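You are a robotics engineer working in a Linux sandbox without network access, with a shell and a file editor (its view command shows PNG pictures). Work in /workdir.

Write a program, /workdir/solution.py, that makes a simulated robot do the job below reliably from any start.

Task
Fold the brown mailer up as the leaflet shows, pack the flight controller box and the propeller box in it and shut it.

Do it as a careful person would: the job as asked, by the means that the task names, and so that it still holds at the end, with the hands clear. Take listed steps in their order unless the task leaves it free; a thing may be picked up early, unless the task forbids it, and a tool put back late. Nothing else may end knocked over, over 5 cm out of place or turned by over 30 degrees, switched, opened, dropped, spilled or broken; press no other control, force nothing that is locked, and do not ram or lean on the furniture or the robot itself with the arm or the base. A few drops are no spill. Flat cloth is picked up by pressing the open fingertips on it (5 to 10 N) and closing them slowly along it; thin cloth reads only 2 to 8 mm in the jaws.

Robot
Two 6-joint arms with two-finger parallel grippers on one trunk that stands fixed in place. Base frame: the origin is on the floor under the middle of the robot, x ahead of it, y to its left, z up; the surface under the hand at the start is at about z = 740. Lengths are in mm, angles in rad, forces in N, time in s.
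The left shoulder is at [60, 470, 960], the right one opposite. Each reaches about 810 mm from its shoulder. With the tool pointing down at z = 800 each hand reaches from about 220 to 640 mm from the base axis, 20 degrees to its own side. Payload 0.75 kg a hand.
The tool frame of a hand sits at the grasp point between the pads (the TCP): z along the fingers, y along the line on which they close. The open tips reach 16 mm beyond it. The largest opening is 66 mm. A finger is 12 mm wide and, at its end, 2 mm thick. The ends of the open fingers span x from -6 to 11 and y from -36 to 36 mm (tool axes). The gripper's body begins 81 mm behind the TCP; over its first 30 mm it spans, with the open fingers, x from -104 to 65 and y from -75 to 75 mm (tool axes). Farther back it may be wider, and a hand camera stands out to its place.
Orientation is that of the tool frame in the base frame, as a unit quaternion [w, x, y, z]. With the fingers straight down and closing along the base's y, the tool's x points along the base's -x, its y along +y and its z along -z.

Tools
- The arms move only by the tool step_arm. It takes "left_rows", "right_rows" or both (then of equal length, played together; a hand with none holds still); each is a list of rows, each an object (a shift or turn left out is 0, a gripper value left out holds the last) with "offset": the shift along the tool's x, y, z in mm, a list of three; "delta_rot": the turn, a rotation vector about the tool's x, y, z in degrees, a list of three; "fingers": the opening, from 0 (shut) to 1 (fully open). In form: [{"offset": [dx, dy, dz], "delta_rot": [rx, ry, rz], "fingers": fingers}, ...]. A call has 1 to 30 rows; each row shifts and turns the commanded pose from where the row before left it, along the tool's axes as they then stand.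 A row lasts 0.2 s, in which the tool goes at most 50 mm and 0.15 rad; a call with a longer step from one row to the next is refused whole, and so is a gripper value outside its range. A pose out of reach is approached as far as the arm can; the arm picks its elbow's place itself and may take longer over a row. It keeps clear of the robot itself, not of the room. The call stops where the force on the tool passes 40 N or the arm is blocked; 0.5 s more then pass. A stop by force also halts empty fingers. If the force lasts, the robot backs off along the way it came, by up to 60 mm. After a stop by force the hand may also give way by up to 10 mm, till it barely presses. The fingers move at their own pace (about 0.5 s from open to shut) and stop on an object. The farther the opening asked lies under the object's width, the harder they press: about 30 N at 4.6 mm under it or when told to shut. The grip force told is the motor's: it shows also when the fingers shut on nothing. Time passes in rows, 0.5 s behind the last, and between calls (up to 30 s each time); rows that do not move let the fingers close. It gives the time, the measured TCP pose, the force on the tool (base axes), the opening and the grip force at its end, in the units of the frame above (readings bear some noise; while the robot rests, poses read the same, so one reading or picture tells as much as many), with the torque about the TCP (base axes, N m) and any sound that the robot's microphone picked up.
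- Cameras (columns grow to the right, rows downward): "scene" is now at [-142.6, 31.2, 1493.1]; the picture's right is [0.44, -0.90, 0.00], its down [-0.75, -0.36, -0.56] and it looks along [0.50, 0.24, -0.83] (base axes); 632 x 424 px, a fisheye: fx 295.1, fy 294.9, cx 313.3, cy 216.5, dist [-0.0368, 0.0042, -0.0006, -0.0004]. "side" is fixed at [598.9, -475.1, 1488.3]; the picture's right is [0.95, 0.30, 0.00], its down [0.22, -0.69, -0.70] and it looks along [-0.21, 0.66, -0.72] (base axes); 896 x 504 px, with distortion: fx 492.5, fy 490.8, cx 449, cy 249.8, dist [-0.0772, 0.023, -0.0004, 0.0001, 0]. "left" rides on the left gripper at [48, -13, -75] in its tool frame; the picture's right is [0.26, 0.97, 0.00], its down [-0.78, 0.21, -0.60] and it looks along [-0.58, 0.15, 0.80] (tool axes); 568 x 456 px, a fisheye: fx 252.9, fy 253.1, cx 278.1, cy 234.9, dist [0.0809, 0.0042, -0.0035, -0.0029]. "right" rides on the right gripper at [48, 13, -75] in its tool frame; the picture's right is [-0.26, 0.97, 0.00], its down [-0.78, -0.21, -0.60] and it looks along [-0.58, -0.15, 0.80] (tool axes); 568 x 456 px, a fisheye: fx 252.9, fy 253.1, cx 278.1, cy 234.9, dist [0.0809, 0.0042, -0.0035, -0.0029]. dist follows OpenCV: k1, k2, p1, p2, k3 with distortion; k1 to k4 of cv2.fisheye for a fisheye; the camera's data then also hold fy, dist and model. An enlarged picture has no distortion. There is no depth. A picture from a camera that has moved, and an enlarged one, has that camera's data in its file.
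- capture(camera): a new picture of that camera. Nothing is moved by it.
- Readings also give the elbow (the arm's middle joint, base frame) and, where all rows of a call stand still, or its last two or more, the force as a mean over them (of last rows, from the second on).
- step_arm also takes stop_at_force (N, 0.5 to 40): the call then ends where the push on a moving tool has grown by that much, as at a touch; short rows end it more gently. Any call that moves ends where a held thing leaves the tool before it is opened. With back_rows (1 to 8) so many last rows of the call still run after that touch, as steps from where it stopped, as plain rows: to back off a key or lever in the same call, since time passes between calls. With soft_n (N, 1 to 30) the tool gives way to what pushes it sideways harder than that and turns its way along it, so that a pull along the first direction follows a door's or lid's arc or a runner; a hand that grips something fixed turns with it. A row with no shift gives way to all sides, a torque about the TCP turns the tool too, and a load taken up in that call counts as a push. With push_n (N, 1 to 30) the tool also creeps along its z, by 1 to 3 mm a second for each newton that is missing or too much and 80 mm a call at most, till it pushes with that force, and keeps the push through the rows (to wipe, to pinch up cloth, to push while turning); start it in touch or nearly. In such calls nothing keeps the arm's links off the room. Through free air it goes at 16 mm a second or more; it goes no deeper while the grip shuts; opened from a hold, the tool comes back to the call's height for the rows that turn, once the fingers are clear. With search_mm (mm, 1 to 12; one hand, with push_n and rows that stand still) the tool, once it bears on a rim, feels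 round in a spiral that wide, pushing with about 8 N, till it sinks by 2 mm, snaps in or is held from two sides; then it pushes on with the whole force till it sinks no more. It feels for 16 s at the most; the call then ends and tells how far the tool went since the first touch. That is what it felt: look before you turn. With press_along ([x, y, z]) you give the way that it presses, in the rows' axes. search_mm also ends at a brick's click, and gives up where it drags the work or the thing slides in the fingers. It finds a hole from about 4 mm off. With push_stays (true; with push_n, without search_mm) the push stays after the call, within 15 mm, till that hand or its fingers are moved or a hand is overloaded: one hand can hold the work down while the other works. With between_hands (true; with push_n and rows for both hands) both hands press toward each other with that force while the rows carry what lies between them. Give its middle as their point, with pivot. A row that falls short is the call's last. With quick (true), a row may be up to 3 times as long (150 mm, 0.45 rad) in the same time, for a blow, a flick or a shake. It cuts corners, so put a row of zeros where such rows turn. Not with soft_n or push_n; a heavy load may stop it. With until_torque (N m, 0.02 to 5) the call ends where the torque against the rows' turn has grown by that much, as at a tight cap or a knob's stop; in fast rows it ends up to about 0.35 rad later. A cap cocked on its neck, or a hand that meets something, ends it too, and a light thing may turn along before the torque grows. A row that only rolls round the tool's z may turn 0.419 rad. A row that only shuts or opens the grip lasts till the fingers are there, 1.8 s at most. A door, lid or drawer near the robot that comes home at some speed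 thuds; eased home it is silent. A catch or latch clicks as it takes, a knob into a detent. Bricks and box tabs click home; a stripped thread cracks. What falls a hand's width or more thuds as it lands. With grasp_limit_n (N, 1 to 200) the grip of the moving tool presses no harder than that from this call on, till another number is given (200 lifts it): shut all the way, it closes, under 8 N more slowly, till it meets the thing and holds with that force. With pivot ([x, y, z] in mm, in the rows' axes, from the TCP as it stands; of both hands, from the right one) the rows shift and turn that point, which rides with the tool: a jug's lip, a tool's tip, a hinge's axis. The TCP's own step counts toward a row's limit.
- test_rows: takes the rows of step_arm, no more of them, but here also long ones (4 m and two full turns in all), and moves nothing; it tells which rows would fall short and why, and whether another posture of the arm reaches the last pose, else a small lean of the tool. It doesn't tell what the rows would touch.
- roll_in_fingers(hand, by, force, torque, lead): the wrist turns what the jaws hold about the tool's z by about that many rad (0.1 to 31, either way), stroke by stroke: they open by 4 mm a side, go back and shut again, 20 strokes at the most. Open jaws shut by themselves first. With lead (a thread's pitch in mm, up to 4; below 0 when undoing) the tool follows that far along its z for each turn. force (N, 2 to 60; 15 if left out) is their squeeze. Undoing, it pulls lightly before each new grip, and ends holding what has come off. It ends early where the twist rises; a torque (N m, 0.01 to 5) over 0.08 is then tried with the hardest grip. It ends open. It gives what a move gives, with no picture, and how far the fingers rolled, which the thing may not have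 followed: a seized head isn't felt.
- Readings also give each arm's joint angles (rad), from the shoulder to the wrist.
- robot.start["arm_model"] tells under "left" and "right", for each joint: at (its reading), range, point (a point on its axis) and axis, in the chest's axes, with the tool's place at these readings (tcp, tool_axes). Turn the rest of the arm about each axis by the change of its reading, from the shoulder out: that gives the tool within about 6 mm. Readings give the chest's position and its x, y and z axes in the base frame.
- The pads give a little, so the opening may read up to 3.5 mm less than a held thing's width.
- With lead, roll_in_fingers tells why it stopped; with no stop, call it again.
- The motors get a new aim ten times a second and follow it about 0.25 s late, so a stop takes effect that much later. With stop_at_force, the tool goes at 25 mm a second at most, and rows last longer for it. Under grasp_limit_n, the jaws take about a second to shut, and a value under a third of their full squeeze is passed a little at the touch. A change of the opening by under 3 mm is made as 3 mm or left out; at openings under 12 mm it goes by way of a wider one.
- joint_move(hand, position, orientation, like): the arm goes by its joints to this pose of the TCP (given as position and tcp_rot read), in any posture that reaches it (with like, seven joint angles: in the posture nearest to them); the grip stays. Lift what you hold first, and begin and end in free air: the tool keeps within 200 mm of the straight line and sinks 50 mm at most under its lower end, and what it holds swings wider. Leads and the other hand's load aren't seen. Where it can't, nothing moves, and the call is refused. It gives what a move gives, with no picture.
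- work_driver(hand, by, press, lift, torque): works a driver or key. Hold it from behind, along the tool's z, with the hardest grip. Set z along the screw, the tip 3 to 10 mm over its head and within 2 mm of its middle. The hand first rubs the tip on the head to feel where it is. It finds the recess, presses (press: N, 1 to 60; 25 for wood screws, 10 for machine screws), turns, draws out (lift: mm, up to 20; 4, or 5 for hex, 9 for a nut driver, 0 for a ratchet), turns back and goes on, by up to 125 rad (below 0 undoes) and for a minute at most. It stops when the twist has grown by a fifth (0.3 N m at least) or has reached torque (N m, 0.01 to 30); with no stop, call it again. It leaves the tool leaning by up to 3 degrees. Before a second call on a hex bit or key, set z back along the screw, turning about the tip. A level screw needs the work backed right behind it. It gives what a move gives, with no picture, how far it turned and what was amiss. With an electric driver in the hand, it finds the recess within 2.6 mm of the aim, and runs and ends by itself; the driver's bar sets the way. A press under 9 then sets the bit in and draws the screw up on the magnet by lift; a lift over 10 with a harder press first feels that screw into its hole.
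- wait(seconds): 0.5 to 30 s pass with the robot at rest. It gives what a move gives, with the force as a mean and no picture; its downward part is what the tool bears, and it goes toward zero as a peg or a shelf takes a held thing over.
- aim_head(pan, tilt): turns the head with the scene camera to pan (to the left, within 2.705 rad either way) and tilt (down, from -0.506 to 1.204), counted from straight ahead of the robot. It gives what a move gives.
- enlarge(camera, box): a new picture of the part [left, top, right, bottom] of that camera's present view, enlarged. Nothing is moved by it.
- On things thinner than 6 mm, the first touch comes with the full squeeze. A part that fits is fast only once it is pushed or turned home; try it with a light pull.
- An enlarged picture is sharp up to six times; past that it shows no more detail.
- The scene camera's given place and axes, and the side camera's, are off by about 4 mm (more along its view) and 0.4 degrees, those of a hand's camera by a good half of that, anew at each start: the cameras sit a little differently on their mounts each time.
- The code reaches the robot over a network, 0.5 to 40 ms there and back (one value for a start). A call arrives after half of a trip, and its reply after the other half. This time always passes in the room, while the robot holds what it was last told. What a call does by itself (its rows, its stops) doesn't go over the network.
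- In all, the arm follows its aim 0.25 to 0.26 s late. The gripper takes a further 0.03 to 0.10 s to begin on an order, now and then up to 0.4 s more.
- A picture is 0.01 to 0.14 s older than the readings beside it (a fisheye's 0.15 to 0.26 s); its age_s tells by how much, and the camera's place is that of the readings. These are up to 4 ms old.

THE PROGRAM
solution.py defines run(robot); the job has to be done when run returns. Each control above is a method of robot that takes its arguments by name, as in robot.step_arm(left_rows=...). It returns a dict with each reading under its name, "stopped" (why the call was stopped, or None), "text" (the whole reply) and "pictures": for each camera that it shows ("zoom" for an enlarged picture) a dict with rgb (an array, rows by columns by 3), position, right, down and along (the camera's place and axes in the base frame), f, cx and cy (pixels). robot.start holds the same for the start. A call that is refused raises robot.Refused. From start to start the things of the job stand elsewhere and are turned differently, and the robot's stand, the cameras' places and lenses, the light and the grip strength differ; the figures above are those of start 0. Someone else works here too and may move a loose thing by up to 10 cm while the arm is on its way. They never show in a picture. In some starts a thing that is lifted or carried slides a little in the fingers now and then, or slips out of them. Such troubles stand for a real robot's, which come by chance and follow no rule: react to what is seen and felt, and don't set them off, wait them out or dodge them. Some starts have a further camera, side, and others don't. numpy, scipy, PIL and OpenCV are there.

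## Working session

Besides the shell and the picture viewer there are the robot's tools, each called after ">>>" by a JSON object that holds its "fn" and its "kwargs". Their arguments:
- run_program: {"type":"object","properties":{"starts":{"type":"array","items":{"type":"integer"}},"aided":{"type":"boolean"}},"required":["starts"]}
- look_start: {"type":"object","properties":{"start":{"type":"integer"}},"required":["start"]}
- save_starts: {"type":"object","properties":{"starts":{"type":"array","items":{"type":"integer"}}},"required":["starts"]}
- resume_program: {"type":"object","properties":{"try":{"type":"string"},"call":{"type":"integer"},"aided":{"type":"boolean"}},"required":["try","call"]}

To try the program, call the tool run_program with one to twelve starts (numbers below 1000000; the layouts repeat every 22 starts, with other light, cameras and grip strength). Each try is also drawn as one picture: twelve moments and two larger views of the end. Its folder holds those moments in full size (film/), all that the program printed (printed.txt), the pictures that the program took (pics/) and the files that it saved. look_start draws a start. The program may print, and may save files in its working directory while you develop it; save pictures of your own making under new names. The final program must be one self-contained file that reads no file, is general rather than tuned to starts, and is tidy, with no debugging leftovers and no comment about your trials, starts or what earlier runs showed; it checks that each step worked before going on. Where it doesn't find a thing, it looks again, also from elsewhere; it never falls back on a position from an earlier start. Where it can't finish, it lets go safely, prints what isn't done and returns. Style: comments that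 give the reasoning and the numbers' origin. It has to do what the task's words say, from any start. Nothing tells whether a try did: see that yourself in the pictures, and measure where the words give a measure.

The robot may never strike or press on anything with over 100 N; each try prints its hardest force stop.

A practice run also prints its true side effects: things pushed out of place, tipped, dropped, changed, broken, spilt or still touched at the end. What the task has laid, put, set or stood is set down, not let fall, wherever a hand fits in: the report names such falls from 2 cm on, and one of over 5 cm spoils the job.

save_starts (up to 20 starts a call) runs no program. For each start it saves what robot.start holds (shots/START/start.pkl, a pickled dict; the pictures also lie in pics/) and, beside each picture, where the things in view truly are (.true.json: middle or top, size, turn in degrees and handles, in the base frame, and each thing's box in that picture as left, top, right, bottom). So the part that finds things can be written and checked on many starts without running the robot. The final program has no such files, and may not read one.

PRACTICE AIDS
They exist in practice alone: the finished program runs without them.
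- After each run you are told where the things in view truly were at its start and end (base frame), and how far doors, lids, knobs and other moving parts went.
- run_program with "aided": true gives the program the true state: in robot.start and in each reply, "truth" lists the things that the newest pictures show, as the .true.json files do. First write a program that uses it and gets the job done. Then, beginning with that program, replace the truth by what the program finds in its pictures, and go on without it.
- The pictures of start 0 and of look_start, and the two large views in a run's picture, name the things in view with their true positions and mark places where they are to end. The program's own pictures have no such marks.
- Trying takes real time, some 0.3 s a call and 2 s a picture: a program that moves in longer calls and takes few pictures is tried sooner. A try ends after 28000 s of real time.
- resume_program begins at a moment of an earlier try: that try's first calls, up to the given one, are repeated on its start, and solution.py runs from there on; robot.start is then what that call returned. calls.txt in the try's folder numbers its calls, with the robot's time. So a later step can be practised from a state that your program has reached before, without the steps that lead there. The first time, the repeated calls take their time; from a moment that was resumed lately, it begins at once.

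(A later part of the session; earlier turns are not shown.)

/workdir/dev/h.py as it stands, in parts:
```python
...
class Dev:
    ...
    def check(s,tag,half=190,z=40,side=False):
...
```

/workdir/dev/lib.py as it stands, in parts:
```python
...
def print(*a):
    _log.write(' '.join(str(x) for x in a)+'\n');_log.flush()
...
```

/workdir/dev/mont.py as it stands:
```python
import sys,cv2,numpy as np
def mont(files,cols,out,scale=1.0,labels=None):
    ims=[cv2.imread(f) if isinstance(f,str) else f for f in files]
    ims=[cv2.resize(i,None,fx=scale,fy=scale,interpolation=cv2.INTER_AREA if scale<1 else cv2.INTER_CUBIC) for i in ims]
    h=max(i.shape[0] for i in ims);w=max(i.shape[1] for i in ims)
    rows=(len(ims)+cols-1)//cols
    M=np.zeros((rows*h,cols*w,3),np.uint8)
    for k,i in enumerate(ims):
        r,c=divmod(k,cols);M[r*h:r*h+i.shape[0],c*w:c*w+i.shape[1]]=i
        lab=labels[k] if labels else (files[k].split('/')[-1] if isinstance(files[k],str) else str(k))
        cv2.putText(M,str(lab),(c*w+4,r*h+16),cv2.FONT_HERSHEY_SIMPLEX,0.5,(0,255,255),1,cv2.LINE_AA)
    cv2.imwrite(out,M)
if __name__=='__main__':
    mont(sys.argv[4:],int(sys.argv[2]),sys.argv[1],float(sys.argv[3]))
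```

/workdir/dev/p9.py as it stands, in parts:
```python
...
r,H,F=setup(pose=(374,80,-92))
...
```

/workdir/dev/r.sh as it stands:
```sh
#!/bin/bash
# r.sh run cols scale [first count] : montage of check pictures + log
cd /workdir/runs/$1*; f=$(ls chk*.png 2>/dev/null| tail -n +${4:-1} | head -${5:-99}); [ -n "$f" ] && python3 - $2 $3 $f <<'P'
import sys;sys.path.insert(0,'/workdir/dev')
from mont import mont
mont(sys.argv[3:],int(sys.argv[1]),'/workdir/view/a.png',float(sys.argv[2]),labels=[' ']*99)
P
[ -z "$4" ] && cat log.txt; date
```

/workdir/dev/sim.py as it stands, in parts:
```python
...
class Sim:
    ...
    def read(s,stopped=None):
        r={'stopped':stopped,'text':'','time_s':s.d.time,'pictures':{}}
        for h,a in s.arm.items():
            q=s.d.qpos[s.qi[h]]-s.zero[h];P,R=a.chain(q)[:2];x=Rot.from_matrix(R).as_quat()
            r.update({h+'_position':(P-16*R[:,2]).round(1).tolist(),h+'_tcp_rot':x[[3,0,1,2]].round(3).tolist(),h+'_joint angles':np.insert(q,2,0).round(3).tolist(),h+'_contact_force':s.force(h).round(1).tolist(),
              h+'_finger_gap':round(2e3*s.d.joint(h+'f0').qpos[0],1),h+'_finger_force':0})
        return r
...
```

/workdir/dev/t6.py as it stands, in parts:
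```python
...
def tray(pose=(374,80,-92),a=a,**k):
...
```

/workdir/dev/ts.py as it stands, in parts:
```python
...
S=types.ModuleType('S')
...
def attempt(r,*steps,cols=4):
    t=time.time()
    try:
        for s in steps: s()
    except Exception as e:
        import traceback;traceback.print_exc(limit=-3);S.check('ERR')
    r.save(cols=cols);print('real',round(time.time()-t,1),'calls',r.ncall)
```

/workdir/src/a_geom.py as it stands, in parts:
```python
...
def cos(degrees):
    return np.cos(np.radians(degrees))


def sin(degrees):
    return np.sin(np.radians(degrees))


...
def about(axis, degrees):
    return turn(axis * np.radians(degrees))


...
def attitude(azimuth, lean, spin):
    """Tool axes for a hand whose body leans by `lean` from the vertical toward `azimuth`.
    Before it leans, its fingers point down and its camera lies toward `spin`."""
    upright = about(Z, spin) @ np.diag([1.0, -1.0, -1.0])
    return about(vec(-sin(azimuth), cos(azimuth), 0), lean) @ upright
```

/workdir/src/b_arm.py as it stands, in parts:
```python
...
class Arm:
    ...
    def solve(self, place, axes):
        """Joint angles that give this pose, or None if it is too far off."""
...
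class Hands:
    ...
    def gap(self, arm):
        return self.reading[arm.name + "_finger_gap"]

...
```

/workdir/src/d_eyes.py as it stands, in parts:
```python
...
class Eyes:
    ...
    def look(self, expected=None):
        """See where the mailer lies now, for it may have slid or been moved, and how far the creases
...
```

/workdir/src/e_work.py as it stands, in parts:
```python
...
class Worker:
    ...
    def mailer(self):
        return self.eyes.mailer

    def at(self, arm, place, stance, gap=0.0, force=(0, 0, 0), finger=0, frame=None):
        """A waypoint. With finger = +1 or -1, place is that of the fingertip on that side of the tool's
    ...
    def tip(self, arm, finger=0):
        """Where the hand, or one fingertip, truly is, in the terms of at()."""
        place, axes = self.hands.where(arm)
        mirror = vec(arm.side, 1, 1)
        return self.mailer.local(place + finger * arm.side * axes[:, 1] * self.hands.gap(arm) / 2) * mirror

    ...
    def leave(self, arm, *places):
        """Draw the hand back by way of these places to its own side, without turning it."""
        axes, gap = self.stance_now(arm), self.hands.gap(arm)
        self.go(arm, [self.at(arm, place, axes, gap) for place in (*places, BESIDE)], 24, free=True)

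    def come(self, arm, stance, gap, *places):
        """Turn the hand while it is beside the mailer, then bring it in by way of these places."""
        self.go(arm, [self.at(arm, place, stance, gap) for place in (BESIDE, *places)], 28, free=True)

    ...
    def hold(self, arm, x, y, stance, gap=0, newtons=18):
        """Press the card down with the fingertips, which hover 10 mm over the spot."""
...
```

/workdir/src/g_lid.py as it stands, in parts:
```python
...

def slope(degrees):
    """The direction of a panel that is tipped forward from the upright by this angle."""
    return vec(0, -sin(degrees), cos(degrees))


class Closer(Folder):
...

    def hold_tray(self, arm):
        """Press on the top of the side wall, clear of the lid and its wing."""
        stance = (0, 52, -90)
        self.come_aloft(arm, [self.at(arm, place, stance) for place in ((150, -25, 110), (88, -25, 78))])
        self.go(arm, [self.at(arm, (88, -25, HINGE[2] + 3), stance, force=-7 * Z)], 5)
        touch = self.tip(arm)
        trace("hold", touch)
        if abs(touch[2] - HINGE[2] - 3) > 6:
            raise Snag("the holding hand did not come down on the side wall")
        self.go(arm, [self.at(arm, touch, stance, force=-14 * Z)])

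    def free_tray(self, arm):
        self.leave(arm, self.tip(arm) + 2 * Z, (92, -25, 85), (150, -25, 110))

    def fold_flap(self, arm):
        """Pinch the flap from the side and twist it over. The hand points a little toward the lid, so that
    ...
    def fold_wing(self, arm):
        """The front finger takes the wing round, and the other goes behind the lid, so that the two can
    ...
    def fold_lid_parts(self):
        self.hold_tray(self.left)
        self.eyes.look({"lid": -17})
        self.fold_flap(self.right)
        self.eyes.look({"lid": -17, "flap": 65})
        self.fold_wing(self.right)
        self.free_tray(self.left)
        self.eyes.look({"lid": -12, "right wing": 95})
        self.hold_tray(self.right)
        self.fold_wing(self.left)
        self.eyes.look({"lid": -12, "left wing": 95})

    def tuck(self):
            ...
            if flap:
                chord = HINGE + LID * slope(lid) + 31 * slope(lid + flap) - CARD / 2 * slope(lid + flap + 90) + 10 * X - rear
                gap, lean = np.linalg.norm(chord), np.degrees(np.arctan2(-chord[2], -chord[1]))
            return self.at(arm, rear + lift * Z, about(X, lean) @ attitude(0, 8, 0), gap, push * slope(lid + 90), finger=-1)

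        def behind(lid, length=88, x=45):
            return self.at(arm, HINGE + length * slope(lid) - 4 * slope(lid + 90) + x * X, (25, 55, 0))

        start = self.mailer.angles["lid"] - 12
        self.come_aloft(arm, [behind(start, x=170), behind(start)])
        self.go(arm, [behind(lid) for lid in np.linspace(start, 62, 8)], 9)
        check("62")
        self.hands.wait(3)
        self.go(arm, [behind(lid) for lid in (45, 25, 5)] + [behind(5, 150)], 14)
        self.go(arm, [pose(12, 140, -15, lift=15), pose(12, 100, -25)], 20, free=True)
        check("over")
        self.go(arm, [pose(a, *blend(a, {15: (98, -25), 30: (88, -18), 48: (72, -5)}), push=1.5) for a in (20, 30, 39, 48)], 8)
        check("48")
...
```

```bash
cd /workdir; cat dev/h.py; cat dev/t6.py; cat dev/plan.py; cat dev/p13.py; cat dev/dry.py; nproc; free -g
```

```text
# ---- dev harness ----
import threading, os, pickle, time, traceback, builtins
np.set_printoptions(precision=1, suppress=True, linewidth=200)
def trace(*a):
    with open('log.txt','a') as f: builtins.print(*[round(float(x),2) if isinstance(x,(float,np.floating)) else x for x in a],file=f)
SHORT={'front wall':'front','back wall':'back','outer wall':'outer','wall top':'top','inner wall':'inner','lid wing':'wing','tuck flap':'flap','lid flap':'flap'}
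def ab(n): return ''.join(w[0] for w in n.split()).upper() if ' ' in n else n
class Proxy:
    def __init__(s,r,n): s.r=r;s.n=n;s.start=r.start;s.Refused=r.Refused;s.things=[];s.t=0
    def __getattr__(s,name):
        f=getattr(s.r,name)
        def call(**k):
            s.n+=1;r=f(**k);t=r.get('truth');s.t=r.get('time_s',s.t)
            if t and r.get('pictures'): s.things=t['things'] if isinstance(t,dict) else t
            if r.get('stopped'): trace('  STOP call',s.n,r['stopped'])
            if name=='step_arm' and any(w in r.get('text','') for w in('short','reach','meet','could not')): trace('  SHORT call',s.n,[l[:300] for l in r['text'].split('\n') if any(w in l for w in('short','reach','meet','could not'))])
            if 'click' in r.get('text','') or 'thud' in r.get('text',''): trace('  SOUND call',s.n,[l for l in r['text'].split('\n') if 'click' in l or 'thud' in l])
            return r
        return call
    def truth(s):
        ang={};M=None;other={}
        for x in s.things:
            n=x['name']
            if n=='brown mailer': M=x
            elif 'now' in x and n.startswith('brown'):
                n=n[13:]
                for a,b in SHORT.items(): n=n.replace(a,b)
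                ang[n]=x['now']
            elif n.endswith(' box'): other[n]=x
        return M,ang,other
class Dev:
    def __init__(s,robot,watch,state=None):
        global check,D
        t=threading.Timer(watch,lambda:os._exit(3));t.daemon=True;t.start();D=s;s.k=0;s.t0=time.time()
        st=pickle.load(open(state,'rb')) if state else None
        s.r=Proxy(robot,st['n'] if st else 0);check=s.check;s.side='side' in robot.start.get('pictures',{}) or bool(st and st['side'])
        s.H=Hands.__new__(Hands)
        if st:
            s.H.robot,s.H.reading,s.H.clicks=s.r,st['reading'],0
            for h in('left','right'):
                a=Arm.__new__(Arm);a.__dict__.update(st[h]);setattr(s.H,h,a)
            s.E=Eyes.__new__(Eyes);s.E.__dict__.update(st['eyes']);s.E.hands,s.E.robot=s.H,s.r;s.E.mailer=Mailer(*st['mailer']);s.E.wide=View(st['wide'])
            if 'shades' not in st['eyes']:
                s.E.wide.locate(s.E.setup);w,k=(im[95:190,60:250] for im in warmth_map(s.E.wide));s.E.shades=np.percentile(w[k],[25,93]);s.E.mailer.angles=dict.fromkeys(CREASES,0.)
        else:
            s.H=Hands(s.r);s.E=Eyes(s.H)
        if st: s.E.mailer.angles={c:a if abs(a)>2.5 or c in('lid',) and st['mailer'][3]['back']>5 else 0. for c,a in s.E.mailer.angles.items()}
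        s.F=WORKER(s.H,s.E)
    def stage(s,name):
        m=s.E.mailer
        pickle.dump(dict(n=s.r.n,reading=s.H.reading,left=s.H.left.__dict__,right=s.H.right.__dict__,side=s.side,wide=s.E.wide.picture,mailer=(*m.origin[:2],m.heading,m.angles),
            eyes={k:v for k,v in s.E.__dict__.items() if k not in('hands','robot','mailer','wide')}),open(f'st_{name}.pkl','wb'))
        trace(f'== stage {name} call {s.r.n} t{s.r.t:.0f} real {time.time()-s.t0:.0f}')
    def check(s,tag,half=190,z=40,side=False):
        v=s.E.head_view(s.E.mailer.origin+s.E.mailer.axes@vec(0,20,z),half);M,ang,other=s.r.truth();ims=[v.picture['rgb']]
        if side and s.side:
            if not hasattr(s,'sv'): s.sv=s.r.capture(camera='side')['pictures']['side']
            w=View(s.sv);w.locate(np.zeros(30));p=s.E.mailer.origin+z*Z;c=w.project(p);k=half*s.sv['f']/np.linalg.norm(p-w.place)
            ims.append(s.r.enlarge(camera='side',box=[int(x) for x in np.r_[np.clip(c-k,0,[896,504]),np.clip(c+k,0,[896,504])]])['pictures']['zoom']['rgb'])
            M2,a2,o2=s.r.truth();M=M or M2;ang=a2|ang;other=o2|other
        for im in ims:
            im=cv2.resize(np.ascontiguousarray(im[...,::-1]),(420,420),interpolation=cv2.INTER_AREA);cv2.putText(im,tag,(4,16),0,.55,(0,255,255),1,cv2.LINE_AA);cv2.imwrite(f'chk{s.k:03d}.png',im);s.k+=1
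        pickle.dump(dict(pic=v.picture,setup=s.E.setup,shades=s.E.shades,est=(*s.E.mailer.origin[:2],s.E.mailer.heading,s.E.mailer.angles),M=M,ang=ang,other=other,tag=tag,reading={k:x for k,x in s.H.reading.items() if k!='truth'}),open(f'obs{s.r.n:04d}.pkl','wb'))
        s.ang=ang;s.M=M
        trace(f'[{tag}]',M and f"M{M['centre']} y{M['yaw']} t{M['tilt']}",' '.join(f'{ab(n)}={a:.0f}' for n,a in ang.items() if abs(a)>1.5),s.tips())
    def tips(s):
        out=''
        for a in s.F.arms:
            p=s.F.tip(a);want=s.E.mailer.local(a.true_pose(a.q)[0])*vec(a.side,1,1)
            if p[0]<300: out+=f" | {a.name[0]} {p.round(0)} e{(p-want).round(0)} F{(s.E.mailer.axes.T@np.array(s.H.reading[a.name+'_contact_force'])*vec(a.side,1,1)).round(0)} g{s.H.gap(a):.0f}"
        return out.replace('.','').replace('  ',' ')
    def do(s,*steps):
        try:
            for f in steps:
                (getattr(s.F,f) if isinstance(f,str) else f)();s.stage(f if isinstance(f,str) else f.__name__)
        except Exception:
            trace(traceback.format_exc(limit=-4));s.check('ERR')

def probe(arm,*poses):
    rows=[];p0,r0=arm.command
    for P in poses:
        q=arm.joints_for(P.place,P.axes)
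        if q is None: return 'no IK'
        p,r=arm.chain(q)[:2];rows.append({'offset':(r0.T@(p-TIP*r[:,2]-p0+TIP*r0[:,2])).tolist(),'delta_rot':np.degrees(rotvec_of(r0.T@r)).tolist()});p0,r0=p,r
    return D.r.r.test_rows(**{arm.name+'_rows':rows})['text']

def angle(name):
    v=D.E.head_view(D.E.mailer.origin+D.E.mailer.axes@(PANELS[name].pivot*1.3+vec(0,PANELS[name].outline[:,1].mean(),0)),60);return D.r.truth()[1].get(name)
from ts import *
import mujoco
a={'back':88,'front':88,'lid':-18,'left wing':18}
for sd in('left','right'):
    a|={f'{sd} outer':90,f'{sd} top':90,f'{sd} inner':90}
    for e in('front','back'): a[f'{sd} {e} ear']=90
def tray(pose=(374,80,-92),a=a,**k):
    r,H,F=setup(pose=pose,angles=a,**k)
    for n in a:
        if n in('lid','flap') or 'wing' in n: continue
        j=r.m.joint(n);r.m.jnt_range[j.id]=np.radians([a[n]-.2,a[n]+.2]);r.d.qpos[j.qposadr[0]]=np.radians(a[n]);r.rest[S.CREASES.index(n)]=a[n]
        if 'ear' in n: g=r.m.geom('c '+n).id;r.m.geom_contype[g]=r.m.geom_conaffinity[g]=0
    F.go_away(*F.arms);F.eyes.look()
    rep=r.report
    def report(tag):
        M=r.mailer();print(f'[{tag}] t{r.d.time:.0f} M({M.origin[0]:.0f},{M.origin[1]:.0f},{M.heading:.0f}) tilt{M.tilt:.0f}',' '.join(f'{S.ab(n)}={M.angles[n]:.0f}' for n in('lid','flap','left wing','right wing')),
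          '| hits',', '.join(f'{a}~{b.replace("c ","")} {v:.1f}' for (a,b),v in r.hits.items() if v>.02),'| NEAR',', '.join(f'{a}~{b.replace("c ","")} {v:.0f}' for (a,b),v in r.near.items()));r.hits={};r.near={}
    r.report=report
    return r,H,F
if __name__=='__main__':
    r,H,F=tray()
    attempt(r,F.fold_lid_parts,F.tuck,cols=5)
"""static clearance of a gripper pose, and search for stances"""
from ts import *
from ts import S
from scipy.spatial import ConvexHull
import cv2
A=np.array;X,Y,Z=np.eye(3)
def grid(o,step=6):
    lo,hi=o.min(0),o.max(0);g=np.stack(np.meshgrid(np.arange(lo[0],hi[0],step*2),np.arange(lo[1],hi[1],step*2)),-1).reshape(-1,2)
    g=[p for p in g if cv2.pointPolygonTest(o.astype(np.float32),tuple(map(float,p)),False)>0]
    for a,b in zip(o,np.roll(o,-1,0)): g+=list(np.linspace(a,b,int(np.linalg.norm(b-a)/step)+2))
    return np.c_[A(g),np.full(len(g),1.4)]
PTS={n:grid(p.outline) for n,p in S.PANELS.items()}
def cloud(M):
    fr=M.panel_frames();return np.vstack([PTS[n]@fr[n][0].T+fr[n][1] for n in PTS])
def boxes(sg): return A([[[-24,-76,-115],[14,76,-90]],[[-42,-30,-150],[20,30,-115]],[[-118,-21,-156],[-63,21,-112]],[[-70,-12,-150],[-40,12,-130]],[[36,13*sg-14,-112],[65,13*sg+14,-85]],[[-30,-30,-246],[30,30,-150]]],float)
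FV=A([(x,y,z) for z,xs,ys in((-14,(-10,8),(1.5,7)),(-58,(-28,21),(6,27)),(-69,(-32,24),(7.5,28)),(-92,(-24,14),(7.5,28))) for x in xs for y in ys],float)
FE=np.unique(ConvexHull(FV).equations.round(4),axis=0)
def corners(sg): return A([[b[i,0],b[j,1],b[k,2]] for b in boxes(sg) for i in(0,1) for j in(0,1) for k in(0,1)])
COR={s:corners(s) for s in(-1,1)};BOX={s:boxes(s) for s in(-1,1)}
def hand_points(arm,pose):
    P=[np.stack(np.meshgrid(*[np.linspace(b[0,i],b[1,i],int((b[1,i]-b[0,i])/18)+2) for i in range(3)]),-1).reshape(-1,3) for b in BOX[arm.side]]
    for t in(-1,1): P.append((FV+[0,pose.gap/2,0])*[1,t,1]);P.append(A([[0,t*pose.gap/2,0]]))
    return np.vstack(P)@pose.axes.T+pose.place
def clear(arm,pose,pts):
    """joint margin, body clearance, finger shaft clearance"""
    q=arm.solve(pose.place,pose.axes)
    if q is None: return -1,-50,-50,None
    jm=min((q-S.JOINT_RANGE[:,0]).min(),((S.JOINT_RANGE[:,1]-q)*A([1,3,1,1,1,1])).min())
    L=(pts-pose.place)@pose.axes;L=L[(np.abs(L[:,1])<105)&(L[:,2]<5)&(L[:,0]<95)];B=BOX[arm.side]
    body=30;fing=30
    if len(L):
        d=np.maximum(B[None,:,0]-L[:,None],L[:,None]-B[None,:,1]);body=(np.linalg.norm(np.maximum(d,0),axis=2)+np.minimum(d.max(2),0)).min()
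        K=L.copy();K[:,1]=np.abs(K[:,1])-pose.gap/2;fing=(K@FE[:,:3].T+FE[:,3]).max(1).min()
    C=COR[arm.side]@pose.axes.T+pose.place
    body=min(body,(C[:,2]-743-16*((C[:,1]<-160)|(C[:,1]>400))).min(),np.maximum(C[:,0]-185,C[:,2]-860).min())
    W=pose.place-216*pose.axes[:,2];body=min(body,max(W[0]-208,W[2]-960))
    return jm,body,fing,q
def search(F,arm,items,gap=0,finger=0,other=None,fixed=False,n=1500,seed=0,fw=4,show=4,x0=None):
    """items: (place, angles); the stance runs linearly from first to last"""
    M=F.mailer;clouds=[]
    for p,ang in items:
        c=cloud(S.Mailer(M.origin[0],M.origin[1],M.heading,ang))
        clouds.append(c if other is None else np.vstack([c,hand_points(F.hands.other(arm),other)]))
    T=np.linspace(0,1,len(items))
    def ev(x,v=False,cut=-1e9):
        sc=[]
        for t,(p,_),c in zip(T,items,clouds):
            st=tuple(x[:3]+(0 if fixed else t)*x[3:]);jm,b,f,q=clear(arm,F.at(arm,p,st,gap,finger=finger),c);sc.append(min(jm*100,b,f*fw+4,25))
            if v: print('     ',np.round(st),'jm %.2f body %.0f finger %.1f'%(jm,b,f),None if q is None else np.array2string(q,precision=2))
            if sc[-1]<cut: return sc[-1]
        return min(sc)+.05*np.mean(sc)-.004*np.abs(x[3:]).sum()*(not fixed)
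    rng=np.random.default_rng(seed);pop=[]
    for i in range(n):
        x=np.r_[rng.uniform([-180,0,-180],[180,85,180]),rng.normal(size=3)*[30,15,30]] if x0 is None else A(x0)+rng.normal(size=6)*12
        pop.append((ev(x,cut=-25),x))
    pop.sort(key=lambda a:-a[0]);out=[]
    for s,x in pop[:show*2]:
        s=ev(x)
        for i in range(260):
            y=x+rng.normal(size=6)*(14 if i<100 else 4)*(rng.random(6)<.5);e=ev(y,cut=s-2)
            if e>s: s,x=e,y
        out.append((s,x))
    out.sort(key=lambda a:-a[0])
    for s,x in out[:show]: print('  score %.1f'%s,np.round(x[:3]),'' if fixed else np.round(x[:3]+x[3:]))
    ev(out[0][1],True);return out[0][1]
def view(F,arm,items,stances,gap=0,finger=0,other=None):
    M=F.mailer
    for t,(p,ang) in zip(np.linspace(0,1,len(items)),items):
        c=cloud(S.Mailer(M.origin[0],M.origin[1],M.heading,ang))
        if other is not None: c=np.vstack([c,hand_points(F.hands.other(arm),other)])
        st=tuple(A(stances[0])*(1-t)+A(stances[-1])*t);jm,b,f,q=clear(arm,F.at(arm,p,st,gap,finger=finger),c)
        print('     ',np.round(p),np.round(st),'jm %.2f body %.0f finger %.1f'%(jm,b,f),None if q is None else np.array2string(q,precision=2))
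def optimise(F,arms,items,keys,gap=0,finger=0,iters=1200,fw=4,seed=0,other=None,cap=20,verbose=True):
    """items: (key value, place, angles[, gap]); keys: {key value: stance}"""
    M=F.mailer;cl={}
    for arm in arms:
        cl[arm]=[cloud(S.Mailer(M.origin[0],M.origin[1],M.heading,it[2])) for it in items]
        if other is not None: cl[arm]=[np.vstack([c,hand_points(F.hands.other(arm),F.at(F.hands.other(arm),*other))]) for c in cl[arm]]
    K=list(keys)
    def ev(x,v=False,cut=-1e9):
        tab=dict(zip(K,map(tuple,x)));tot=0;rows=[]
        for arm in arms:
            q0=None
            for i,(it,c) in enumerate(zip(items,cl[arm])):
                st=S.blend(it[0],tab);jm,b,f,q=clear(arm,F.at(arm,it[1],st,it[3] if len(it)>3 else gap,finger=finger),c)
                s=min(jm*70,b,f*fw+8,cap);tot-=np.exp(min(-s/5,20))+.0001*(q0 is not None and q is not None and 60*np.sum((q-q0)**2)+1e5*(np.abs(q-q0).max()>2));q0=q
                if v:
                    if arm is arms[0]: rows.append(f'   {it[0]:.0f} {np.round(it[1])} {np.round(st)}')
                    rows[i]+=f' | {arm.name[0]} jm{jm:.2f} b{b:.0f} f{f:.0f}'+('' if q is None else f' q3 {q[3]:.1f} q5 {q[5]:.1f}')
                if tot<cut: return tot
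        if v: print('\n'.join(rows).replace('. ',' ').replace('.]',']'))
        return tot
    rng=np.random.default_rng(seed);x=A(list(keys.values()),float);s=ev(x)
    for i in range(iters):
        y=x.copy();k=rng.integers(len(K));d=rng.normal(size=3)*[12,5,12]*rng.choice([.3,1])
        y[k:k+rng.integers(1,3)]+=d;e=ev(y,cut=s)
        if e>s: s,x=e,y
    print('cost %.2f'%-s,{k:tuple(int(round(u)) for u in v) for k,v in zip(K,x)})
    if verbose: ev(x,True)
from p9 import *
def flap_pose(arm,lid,flap):
    along=u(lid+flap);z,y=-S.cos(20)*X-S.sin(20)*along,-u(lid+flap+90)
    return F.at(arm,HI+109.6*u(lid)+42*along+55*X,A([np.cross(y,z),y,z]).T,3)
def wing_pose(arm,lid,angle,r=34):
    ah=u(lid+90);p=HI+60*u(lid)+82.3*X+r*(S.cos(angle)*X+S.sin(angle)*ah)
    return F.at(arm,p,S.about(X,lid)@S.attitude(np.interp(angle,(20,110),(25,0)),68,0),max(30,r*S.sin(angle)+10),finger=1)
clouds={}
for arm in(L,R):
    o=H.other(arm);c=[hand_points(o,wing_pose(o,-10,a)) for a in(90,130,170)]
    if arm is L: c+=[hand_points(o,flap_pose(o,-17,f)) for f in(70,100,135)]
    for lid,flap,w in((-15,70,0),(-15,105,0),(-15,135,0),(3,67,0),(3,67,100),(-15,67,100)):
        if arm is R and flap>70: continue
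        c.append(cloud(S.Mailer(374,80,-92,state(lid=lid,flap=flap,left_wing=w if arm is R else 18,right_wing=w))))
    clouds[arm]=np.vstack(c)
rng=np.random.default_rng(0)
def ev(x,v=False):
    s=99
    for arm in(L,R):
      for dz in (0,45,85) if v else (0,):
        jm,b,f,q=clear(arm,F.at(arm,(x[3],x[4],3+dz),tuple(x[:3]),0),clouds[arm][clouds[arm][:,2]>750]);s=min(s,jm*60,b,2*f)
        if v: print('    ',arm.name,dz,f'jm{jm:.2f} b{b:.0f} f{f:.0f}',np.round(q,1))
    return s
pop=[np.r_[rng.uniform([-180,0,-180,0,-25],[180,30,180,45,5])] for _ in range(500)]
pop=sorted(pop,key=lambda x:-ev(x))[:6]
for x in pop:
    s=ev(x)
    for i in range(200):
        y=x+rng.normal(size=5)*[10,3,8,4,3]*(rng.random(5)<.5);y[3]=np.clip(y[3],0,45);e=ev(y)
        if e>s:s,x=e,y
    print(round(s,1),np.round(x));ev(x,True)
"""dry run of solution.py on a saved start: kinematics only"""
import sys,os,pickle,json,glob,builtins,time
os.makedirs('/tmp/dry',exist_ok=True);os.chdir('/tmp/dry');sys.path.insert(0,'/workdir')
import numpy as np
from scipy.spatial.transform import Rotation as Rot
import solution as S
class Fake:
    class Refused(Exception): pass
    def __init__(s,n):
        s.start=pickle.load(open(f'/workdir/shots/{n}/start.pkl','rb'));T={}
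        for f in glob.glob(f'/workdir/shots/{n}/pics/*.true.json'):
            for x in json.load(open(f))['things']: T[x['name']]=x
        s.start['truth']=list(T.values());s.st={k:v for k,v in s.start.items() if k not in('pictures','truth')};s.st['text']='';s.st['stopped']=None
    def step_arm(s,left_rows=None,right_rows=None,**kw):
        for h,rows in (('left',left_rows),('right',right_rows)):
            if not rows: continue
            P=np.array(s.st[h+'_position']);R=S.q2R(s.st[h+'_tcp_rot'])
            for r in rows:
                o=np.array(r.get('offset',[0,0,0]));w=np.radians(r.get('delta_rot',[0,0,0]))
                assert np.linalg.norm(o)<=50 and np.linalg.norm(w)<=.15,(h,r)
                P=P+R@o;R=R@Rot.from_rotvec(w).as_matrix()
            s.st[h+'_position']=P.tolist();s.st[h+'_tcp_rot']=S.R2q(R);n=len(rows)
        s.st['time_s']+=.2*n+.5;return dict(s.st)
    def joint_move(s,hand,position,orientation,**k):
        s.st[hand+'_position']=position;s.st[hand+'_tcp_rot']=orientation;s.st['time_s']+=3;return dict(s.st)
    def wait(s,seconds): s.st['time_s']+=seconds;return dict(s.st)
    def aim_head(s,**k): return dict(s.st)
    def capture(s,camera): return dict(s.st,pictures={camera:s.start['pictures'][camera]})
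    def enlarge(s,camera,box): return dict(s.st,pictures={'zoom':s.start['pictures'][camera]})
if hasattr(S,'Bot2'): S.Bot2.fix=lambda *a,**k:np.array([4,2,6.])
_t=S.Bot.truth
def tr(s,r,tag=""): _t(s,r,tag);s.ang={k:99 for k in s.ang}
S.Bot.truth=tr
r=Fake(int(sys.argv[1]));S.run(r);builtins.print('dry ok, time',round(r.st['time_s']))
2
               total        used        free      shared  buff/cache   available
Mem:               3           0           3           0           0           3
Swap:              0           0           0
```

```bash
cd /workdir; cat dev/ts.py dev/p9.py; dev/r.sh 045 4 0.9 9 8
```

```text
"""helpers for stand-in runs"""
import types,time,sys,glob;sys.path.insert(0,'/workdir/dev')
import numpy as np;np.set_printoptions(precision=1,suppress=True)
S=types.ModuleType('S')
for fn in sorted(glob.glob('/workdir/src/[a-y]_*.py')): exec(compile(open(fn).read(),fn,'exec'),S.__dict__)
from sim import Sim
S.ab=lambda n:''.join(w[0] for w in n.split()).upper() if ' ' in n else n
class Eyes:
    def __init__(s,r): s.r=r;s.look()
    def look(s,*a,**k): s.mailer=s.r.mailer();return s.mailer
    look_at_blank=look
def setup(views=((-60,35),),quiet=False,**kw):
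    r=Sim(S,**kw);H=S.Hands(r);F=[c for c in S.__dict__.values() if isinstance(c,type) and issubclass(c,S.Worker)][-1](H,Eyes(r))
    def check(tag):
        r.report(tag)
        for v in views: r.view=v;r.snap(tag)
    S.check=check;S.trace=(lambda *a:None) if quiet else (lambda *a:print('   ',*a))
    return r,H,F
def attempt(r,*steps,cols=4):
    t=time.time()
    try:
        for s in steps: s()
    except Exception as e:
        import traceback;traceback.print_exc(limit=-3);S.check('ERR')
    r.save(cols=cols);print('real',round(time.time()-t,1),'calls',r.ncall)
from plan import *
r,H,F=setup(pose=(374,80,-92))
L,R=H.left,H.right
u=lambda a:A([0,-S.sin(a),S.cos(a)])
HI=A([0,56.5,64.3])
def state(**k):
    a={'back':88,'front':88}
    for sd in('left','right'):
        a|={f'{sd} outer':90,f'{sd} top':80,f'{sd} inner':100}
        for e in('front','back'): a[f'{sd} {e} ear']=90
    return a|{n.replace('_',' '):v for n,v in k.items()}
def grip(th,ph,al,s,x=55,rho=38):
    z=-(S.cos(al)*X+S.sin(al)*u(th+ph));y=s*u(th+ph+90);return HI+109.6*u(th)+rho*u(th+ph)+x*X,A([np.cross(y,z),y,z]).T
if __name__=='__main__':
  for s in(1,-1):
   for al in(0,15):
    print('s',s,'al',al)
    for th,ph,w in((-18,0,0),(0,0,0),(-10,60,0),(-18,100,0),(-18,128,0),(-18,72,95),(0,72,95),(30,75,95),(55,75,95)):
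        p,ax=grip(th,ph,al,s);out=f'  {th} {ph} {np.round(p)} D405 {np.round(-ax[:,0],1)}'
        for arm in(L,R):
            c=cloud(S.Mailer(374,80,-92,state(lid=th,flap=0 if ph==0 else 0,left_wing=w,right_wing=w)))
            M=S.Mailer(374,80,-92,state(lid=th,flap=ph,left_wing=w,right_wing=w));fr=M.panel_frames();c=np.vstack([PTS[n]@fr[n][0].T+fr[n][1] for n in PTS if n!='flap'])
            jm,b,f,q=clear(arm,F.at(arm,p,ax,3),c);out+=f' | {arm.name[0]} jm{jm:.2f} b{b:.0f} f{f:.0f} {np.round(q[3:],1)}'
        print(out)
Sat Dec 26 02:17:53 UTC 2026
```

View /workdir/view/a.png

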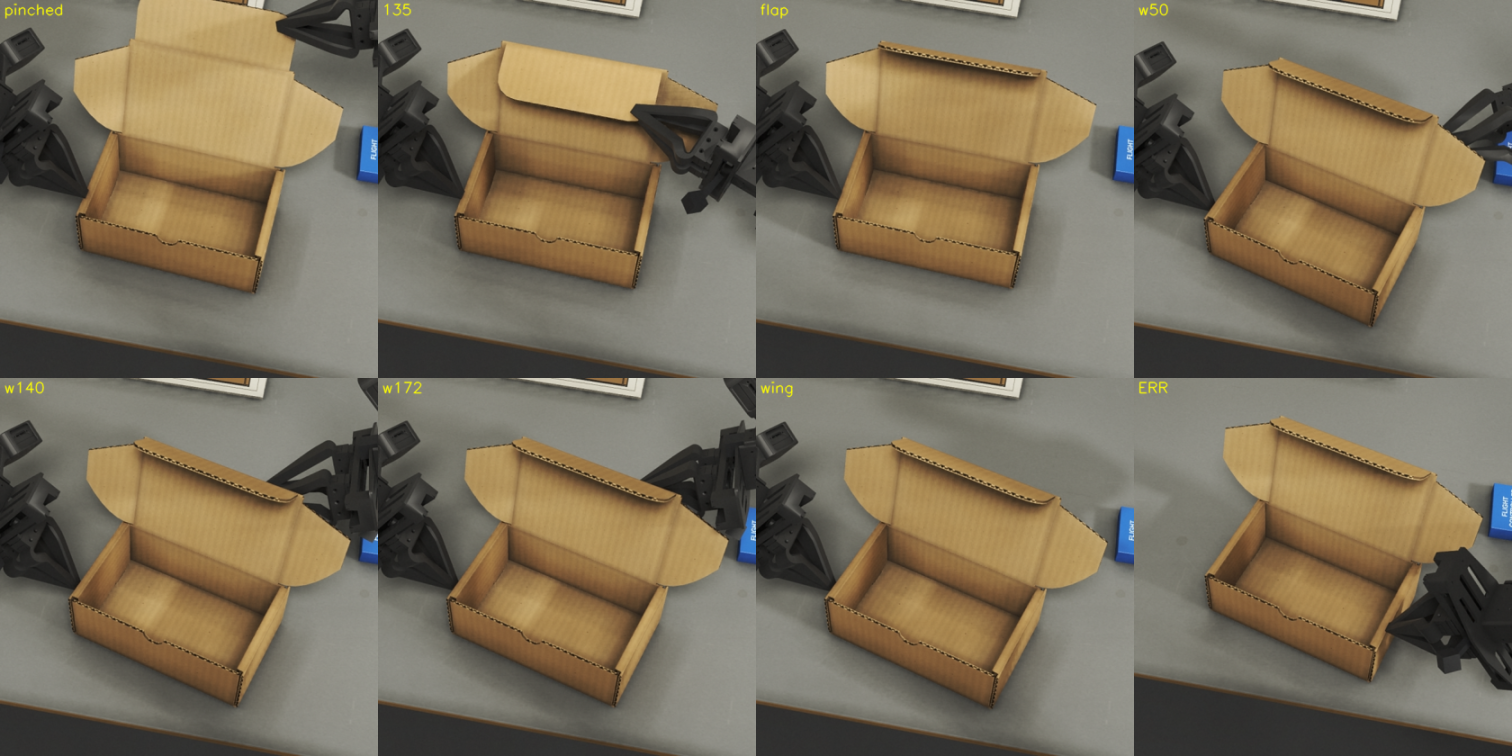

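```bash
cd /workdir; cp -r src bak/src_0220; python3 - <<'P'
s=open('src/g_lid.py').read()
s=s.replace('''    def hold_tray(self, arm):
        """Press on''','''    def hold_floor(self, arm):
        """Press on the tray's floor. The hand comes in along the front wall, clear of the folded flap."""
        self.come(arm, IN_TRAY, 0, *INTO_TRAY, (26, -1, 13))
        self.hold(arm, 26, -1, IN_TRAY, newtons=18)

    def free_floor(self, arm):
        self.leave(arm, self.tip(arm) + 2 * Z, (26, -1, 13), *INTO_TRAY[::-1])

    def hold_tray(self, arm):
        """Press on''')
s=s.replace('''

def slope(''','''IN_TRAY, INTO_TRAY = (-84, 14, 92), ((170, -50, 100), (26, -50, 90), (26, -34, 62))


def slope(''',1)
s=s.replace('''        self.hold_tray(self.left)
        self.eyes.look({"lid": -17})
        self.fold_flap(self.right)
        self.eyes.look({"lid": -17, "flap": 65})
        self.fold_wing(self.right)
        self.free_tray(self.left)
        self.eyes.look({"lid": -12, "right wing": 95})
        self.hold_tray(self.right)
        self.fold_wing(self.left)
        self.eyes.look({"lid": -12, "left wing": 95})
''','''        self.hold_floor(self.left)
        self.eyes.look({"lid": -17})
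        self.fold_flap(self.right)
        self.eyes.look({"lid": -17, "flap": 65})
        self.fold_wing(self.right)
        self.leave(self.right)
        self.free_floor(self.left)
        self.eyes.look({"lid": -12, "right wing": 95})
        self.hold_floor(self.right)
        self.fold_wing(self.left)
        self.leave(self.left)
        self.free_floor(self.right)
        self.eyes.look({"lid": -12, "left wing": 95})
''')
s=s.replace('''        start = self.mailer.angles["lid"] - 12
''','''        self.hold_tray(holder)
        start = self.mailer.angles["lid"] - 12
''').replace('(88, -25','(86, -25')
open('src/g_lid.py','w').write(s)
P
cd dev; timeout 500 python3 t6.py 2>&1 | cut -c1-330
```

```text
Traceback (most recent call last):
  File "/workdir/src/b_arm.py", line 172, in <genexpr>
    count = max(self.rows_needed(arm, goal, step) for arm, goal in goals.items())
                ~~~~~~~~~~~~~~~~^^^^^^^^^^^^^^^^^
  File "/workdir/src/b_arm.py", line 205, in rows_needed
    way = [arm.q] + arm.way_to(goal, np.arange(1, 9) / 8)
                    ~~~~~~~~~~^^^^^^^^^^^^^^^^^^^^^^^^^^^
  File "/workdir/src/b_arm.py", line 142, in way_to
    raise Trouble(f"the {self.name} hand cannot reach {np.round(pose.place)}")
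S.Trouble: the right hand cannot reach [493. -61. 839.]
   [click left ]
   [click right ]
    hold [29.4 -2.   4.3]
[pinched] t26 M(374,80,-92) tilt0 lid=-18 flap=-0 LW=18 RW=-0 | hits left f~base 18.2, right f~flap 1.0 | NEAR 
[135] t32 M(374,80,-92) tilt0 lid=-18 flap=-0 LW=18 RW=-0 | hits left f~base 17.0 | NEAR 
[flap] t47 M(374,80,-92) tilt0 lid=-18 flap=-0 LW=18 RW=-0 | hits left f~base 16.5 | NEAR 
[ERR] t47 M(374,80,-92) tilt0 lid=-18 flap=-0 LW=18 RW=-0 | hits  | NEAR 
real 2.2 calls 13
```

```bash
cd /workdir/dev; cat > q1.py <<'P'
from p9 import *
from p9 import F,H
def wp(arm,lid,angle,radius,az,lean=68,spin=0):
    up,ahead=S.slope(lid),S.slope(lid+90)
    along=S.cos(angle)*X+S.sin(angle)*ahead;inward=S.cos(angle)*ahead-S.sin(angle)*X
    place=S.HINGE+60*up+82.3*X+radius*along-3*inward
    return F.at(arm,place,S.about(X,lid)@S.attitude(az,lean,spin),30,finger=1)
for lid in(-20,-14,-5):
  for ang,rad in((-15,125),(-32,70),(-32,46),(20,46),(70,40),(140,34)):
    for arm in(L,R):
        out=f'{lid} {ang} {rad} {arm.name}'
        for az in(25,12,0):
            P=wp(arm,lid,ang,rad,az);q=arm.solve(P.place,P.axes);out+=f' | {az} '+str(None if q is None else np.array2string(q,precision=2))
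        print(out)
P
python3 q1.py
```

```text
-20 -15 125 left | 25 [ 0.03  1.12  0.98  1.09  1.9  -1.48] | 12 [ 0.    0.95  1.27  1.12  1.67 -1.73] | 0 [-0.01  0.81  1.5   1.18  1.46 -1.95]
-20 -15 125 right | 25 [ 0.3   1.11  1.    1.28  1.63 -1.38] | 12 [ 0.29  0.93  1.31  1.34  1.39 -1.66] | 0 [ 0.31  0.8   1.54  1.44  1.18 -1.89]
-20 -32 70 left | 25 [ 0.14  1.15  0.91  1.16  1.82 -1.41] | 12 [ 0.12  0.97  1.23  1.19  1.59 -1.68] | 0 [ 0.11  0.83  1.47  1.26  1.37 -1.91]
-20 -32 70 right | 25 [ 0.4   1.24  0.73  1.33  1.58 -1.22] | 12 [ 0.4   1.02  1.13  1.38  1.33 -1.54] | 0 [ 0.42  0.87  1.38  1.47  1.11 -1.8 ]
-20 -32 46 left | 25 [ 0.18  1.11  1.    1.18  1.78 -1.43] | 12 [ 0.16  0.93  1.3   1.22  1.55 -1.69] | 0 [ 0.16  0.79  1.53  1.29  1.34 -1.92]
-20 -32 46 right | 25 [ 0.44  1.22  0.76  1.34  1.54 -1.22] | 12 [ 0.44  1.01  1.14  1.4   1.29 -1.54] | 0 [ 0.47  0.86  1.39  1.5   1.07 -1.79]
-20 20 46 left | 25 [ 0.18  0.95  1.28  1.15  1.73 -1.55] | 12 [ 0.16  0.8   1.53  1.22  1.52 -1.78] | 0 [ 0.15  0.67  1.72  1.31  1.32 -1.99]
-20 20 46 right | 25 [ 0.46  1.03  1.1   1.36  1.49 -1.37] | 12 [ 0.47  0.87  1.39  1.45  1.26 -1.64] | 0 [ 0.49  0.74  1.59  1.56  1.05 -1.88]
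-20 70 40 left | 25 [ 0.24  0.88  1.39  1.19  1.67 -1.57] | 12 [ 0.22  0.74  1.62  1.27  1.46 -1.8 ] | 0 [ 0.23  0.62  1.81  1.37  1.27 -2.01]
-20 70 40 right | 25 [ 0.52  1.    1.15  1.4   1.43 -1.37] | 12 [ 0.54  0.84  1.42  1.49  1.2  -1.64] | 0 [ 0.57  0.71  1.61  1.61  0.99 -1.87]
-20 140 34 left | 25 [ 0.31  0.95  1.26  1.24  1.64 -1.49] | 12 [ 0.3   0.8   1.51  1.31  1.42 -1.74] | 0 [ 0.31  0.67  1.71  1.41  1.22 -1.95]
-20 140 34 right | 25 [ 0.57  1.13  0.88  1.4   1.41 -1.23] | 12 [ 0.59  0.94  1.21  1.48  1.17 -1.53] | 0 [ 0.62  0.8   1.43  1.58  0.95 -1.77]
-14 -15 125 left | 25 [ 0.03  1.04  1.07  1.06  1.84 -1.59] | 12 [ 0.    0.89  1.35  1.11  1.62 -1.84] | 0 [-0.02  0.76  1.57  1.2   1.42 -2.07]
-14 -15 125 right | 25 [ 0.3   1.04  1.09  1.25  1.57 -1.48] | 12 [ 0.3   0.88  1.38  1.34  1.34 -1.76] | 0 [ 0.31  0.75  1.6   1.46  1.14 -2.01]
-14 -32 70 left | 25 [ 0.15  1.08  1.01  1.13  1.77 -1.52] | 12 [ 0.12  0.91  1.31  1.19  1.54 -1.79] | 0 [ 0.12  0.78  1.54  1.28  1.33 -2.03]
-14 -32 70 right | 25 [ 0.4   1.15  0.85  1.29  1.52 -1.34] | 12 [ 0.41  0.96  1.21  1.38  1.27 -1.65] | 0 [ 0.43  0.82  1.45  1.5   1.06 -1.92]
-14 -32 46 left | 25 [ 0.18  1.03  1.09  1.15  1.72 -1.54] | 12 [ 0.16  0.87  1.37  1.22  1.49 -1.8 ] | 0 [ 0.16  0.74  1.6   1.32  1.29 -2.04]
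-14 -32 46 right | 25 [ 0.45  1.14  0.87  1.31  1.48 -1.33] | 12 [ 0.45  0.95  1.22  1.4   1.24 -1.65] | 0 [ 0.48  0.81  1.46  1.53  1.02 -1.91]
-14 20 46 left | 25 [ 0.18  0.89  1.36  1.13  1.67 -1.65] | 12 [ 0.16  0.75  1.59  1.22  1.46 -1.89] | 0 [ 0.16  0.63  1.79  1.34  1.28 -2.12]
-14 20 46 right | 25 [ 0.47  0.97  1.18  1.34  1.43 -1.47] | 12 [ 0.48  0.82  1.45  1.45  1.2  -1.75] | 0 [ 0.51  0.7   1.65  1.6   1.   -2.01]
-14 70 40 left | 25 [ 0.25  0.83  1.46  1.17  1.61 -1.67] | 12 [ 0.23  0.7   1.69  1.27  1.41 -1.91] | 0 [ 0.23  0.58  1.87  1.4   1.22 -2.14]
-14 70 40 right | 25 [ 0.53  0.94  1.22  1.37  1.37 -1.47] | 12 [ 0.55  0.79  1.48  1.5   1.15 -1.75] | 0 [ 0.59  0.68  1.67  1.66  0.94 -2.01]
-14 140 34 left | 25 [ 0.32  0.89  1.34  1.22  1.58 -1.6 ] | 12 [ 0.31  0.75  1.58  1.32  1.37 -1.85] | 0 [ 0.32  0.63  1.78  1.45  1.17 -2.09]
-14 140 34 right | 25 [ 0.58  1.06  0.97  1.37  1.35 -1.34] | 12 [ 0.6   0.89  1.29  1.48  1.11 -1.64] | 0 [ 0.64  0.77  1.49  1.63  0.9  -1.91]
-5 -15 125 left | 25 [ 0.03  0.93  1.21  1.02  1.74 -1.76] | 12 [-0.    0.8   1.47  1.12  1.54 -2.01] | 0 [-0.02  0.69  1.68  1.24  1.36 -2.25]
-5 -15 125 right | 25 [ 0.31  0.93  1.22  1.22  1.48 -1.63] | 12 [ 0.31  0.79  1.49  1.35  1.26 -1.92] | 0 [ 0.33  0.68  1.7   1.52  1.07 -2.2 ]
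-5 -32 70 left | 25 [ 0.15  0.96  1.16  1.09  1.67 -1.69] | 12 [ 0.13  0.82  1.43  1.19  1.46 -1.95] | 0 [ 0.12  0.7   1.65  1.32  1.27 -2.21]
-5 -32 70 right | 25 [ 0.42  1.03  1.01  1.25  1.43 -1.5 ] | 12 [ 0.42  0.87  1.32  1.38  1.19 -1.82] | 0 [ 0.45  0.75  1.55  1.56  0.99 -2.11]
-5 -32 46 left | 25 [ 0.19  0.92  1.23  1.11  1.63 -1.7 ] | 12 [ 0.17  0.79  1.49  1.22  1.42 -1.97] | 0 [ 0.17  0.67  1.7   1.36  1.23 -2.23]
-5 -32 46 right | 25 [ 0.46  1.02  1.03  1.27  1.39 -1.49] | 12 [ 0.47  0.86  1.34  1.41  1.15 -1.81] | 0 [ 0.5   0.74  1.56  1.59  0.95 -2.11]
-5 20 46 left | 25 [ 0.19  0.8   1.47  1.11  1.57 -1.81] | 12 [ 0.17  0.68  1.7   1.24  1.38 -2.07] | 0 [ 0.16  0.58  1.89  1.39  1.22 -2.32]
-5 20 46 right | 25 [ 0.48  0.88  1.3   1.31  1.33 -1.62] | 12 [ 0.5   0.75  1.55  1.47  1.12 -1.92] | 0 [ 0.53  0.65  1.74  1.68  0.93 -2.22]
-5 70 40 left | 25 [ 0.25  0.75  1.57  1.15  1.51 -1.83] | 12 [ 0.24  0.64  1.79  1.3   1.32 -2.09] | 0 [ 0.24  0.53  1.97  1.47  1.16 -2.35]
-5 70 40 right | 25 [ 0.56  0.86  1.33  1.35  1.27 -1.62] | 12 [ 0.58  0.73  1.58  1.53  1.06 -1.93] | 0 [ 0.62  0.63  1.76  1.75  0.88 -2.24]
-5 140 34 left | 25 [ 0.33  0.81  1.45  1.2   1.48 -1.75] | 12 [ 0.32  0.69  1.68  1.34  1.28 -2.03] | 0 [ 0.34  0.58  1.87  1.52  1.11 -2.3 ]
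-5 140 34 right | 25 [ 0.6   0.97  1.11  1.34  1.26 -1.49] | 12 [ 0.63  0.83  1.39  1.5   1.03 -1.82] | 0 [ 0.67  0.72  1.59  1.72  0.83 -2.13]
```

View /workdir/view/s.png

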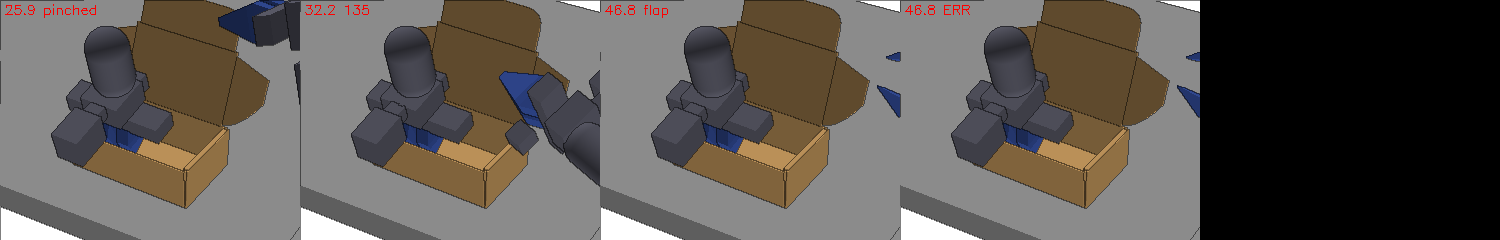

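```bash
cd /workdir/dev; cat > q2.py <<'P'
from t6 import *
r,H,F=tray(views=((-60,35),(0,5)))
go=F.go
def go2(*a,**k):
    go(*a,**k);S.check('go');print(F.tip(H.right),H.gap(H.right))
F.go=go2
attempt(r,lambda:F.fold_flap(H.right),cols=6)
P
python3 q2.py | cut -c1-200
```

```text
   [click left ]
   [click right ]
[go] t11 M(374,80,-92) tilt0 lid=-12 flap=0 LW=18 RW=0 | hits  | NEAR 
[103.  124.3 221.1] 44.0
[go] t12 M(374,80,-92) tilt0 lid=-23 flap=-0 LW=18 RW=-0 | hits  | NEAR 
[ 54.9 116.2 203.2] 44.0
[pinched] t14 M(374,80,-92) tilt0 lid=-19 flap=-2 LW=18 RW=-0 | hits right f~flap 37.4 | NEAR 
[go] t20 M(374,80,-92) tilt0 lid=-9 flap=125 LW=18 RW=-11 | hits right f~flap 58.6, right f~right wing 4.4, right f~lid 28.2 | NEAR right rail~right wing 9
[ 53.4  66.4 164.5] 2.6
[135] t20 M(374,80,-92) tilt0 lid=-9 flap=125 LW=18 RW=-11 | hits  | NEAR 
[go] t31 M(374,80,-92) tilt0 lid=-1 flap=50 LW=18 RW=-0 | hits right f~flap 60.2, right f~right wing 33.2, right f~lid 74.2 | NEAR right rail~right wing 0
[ 57.1  62.3 177.9] 1.9
[go] t35 M(374,80,-92) tilt0 lid=-10 flap=75 LW=18 RW=-0 | hits right f~flap 18.1 | NEAR 
[195.6  31.6 229.3] 36.0
[flap] t35 M(374,80,-92) tilt0 lid=-10 flap=75 LW=18 RW=-0 | hits  | NEAR 
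real 2.0 calls 9
```

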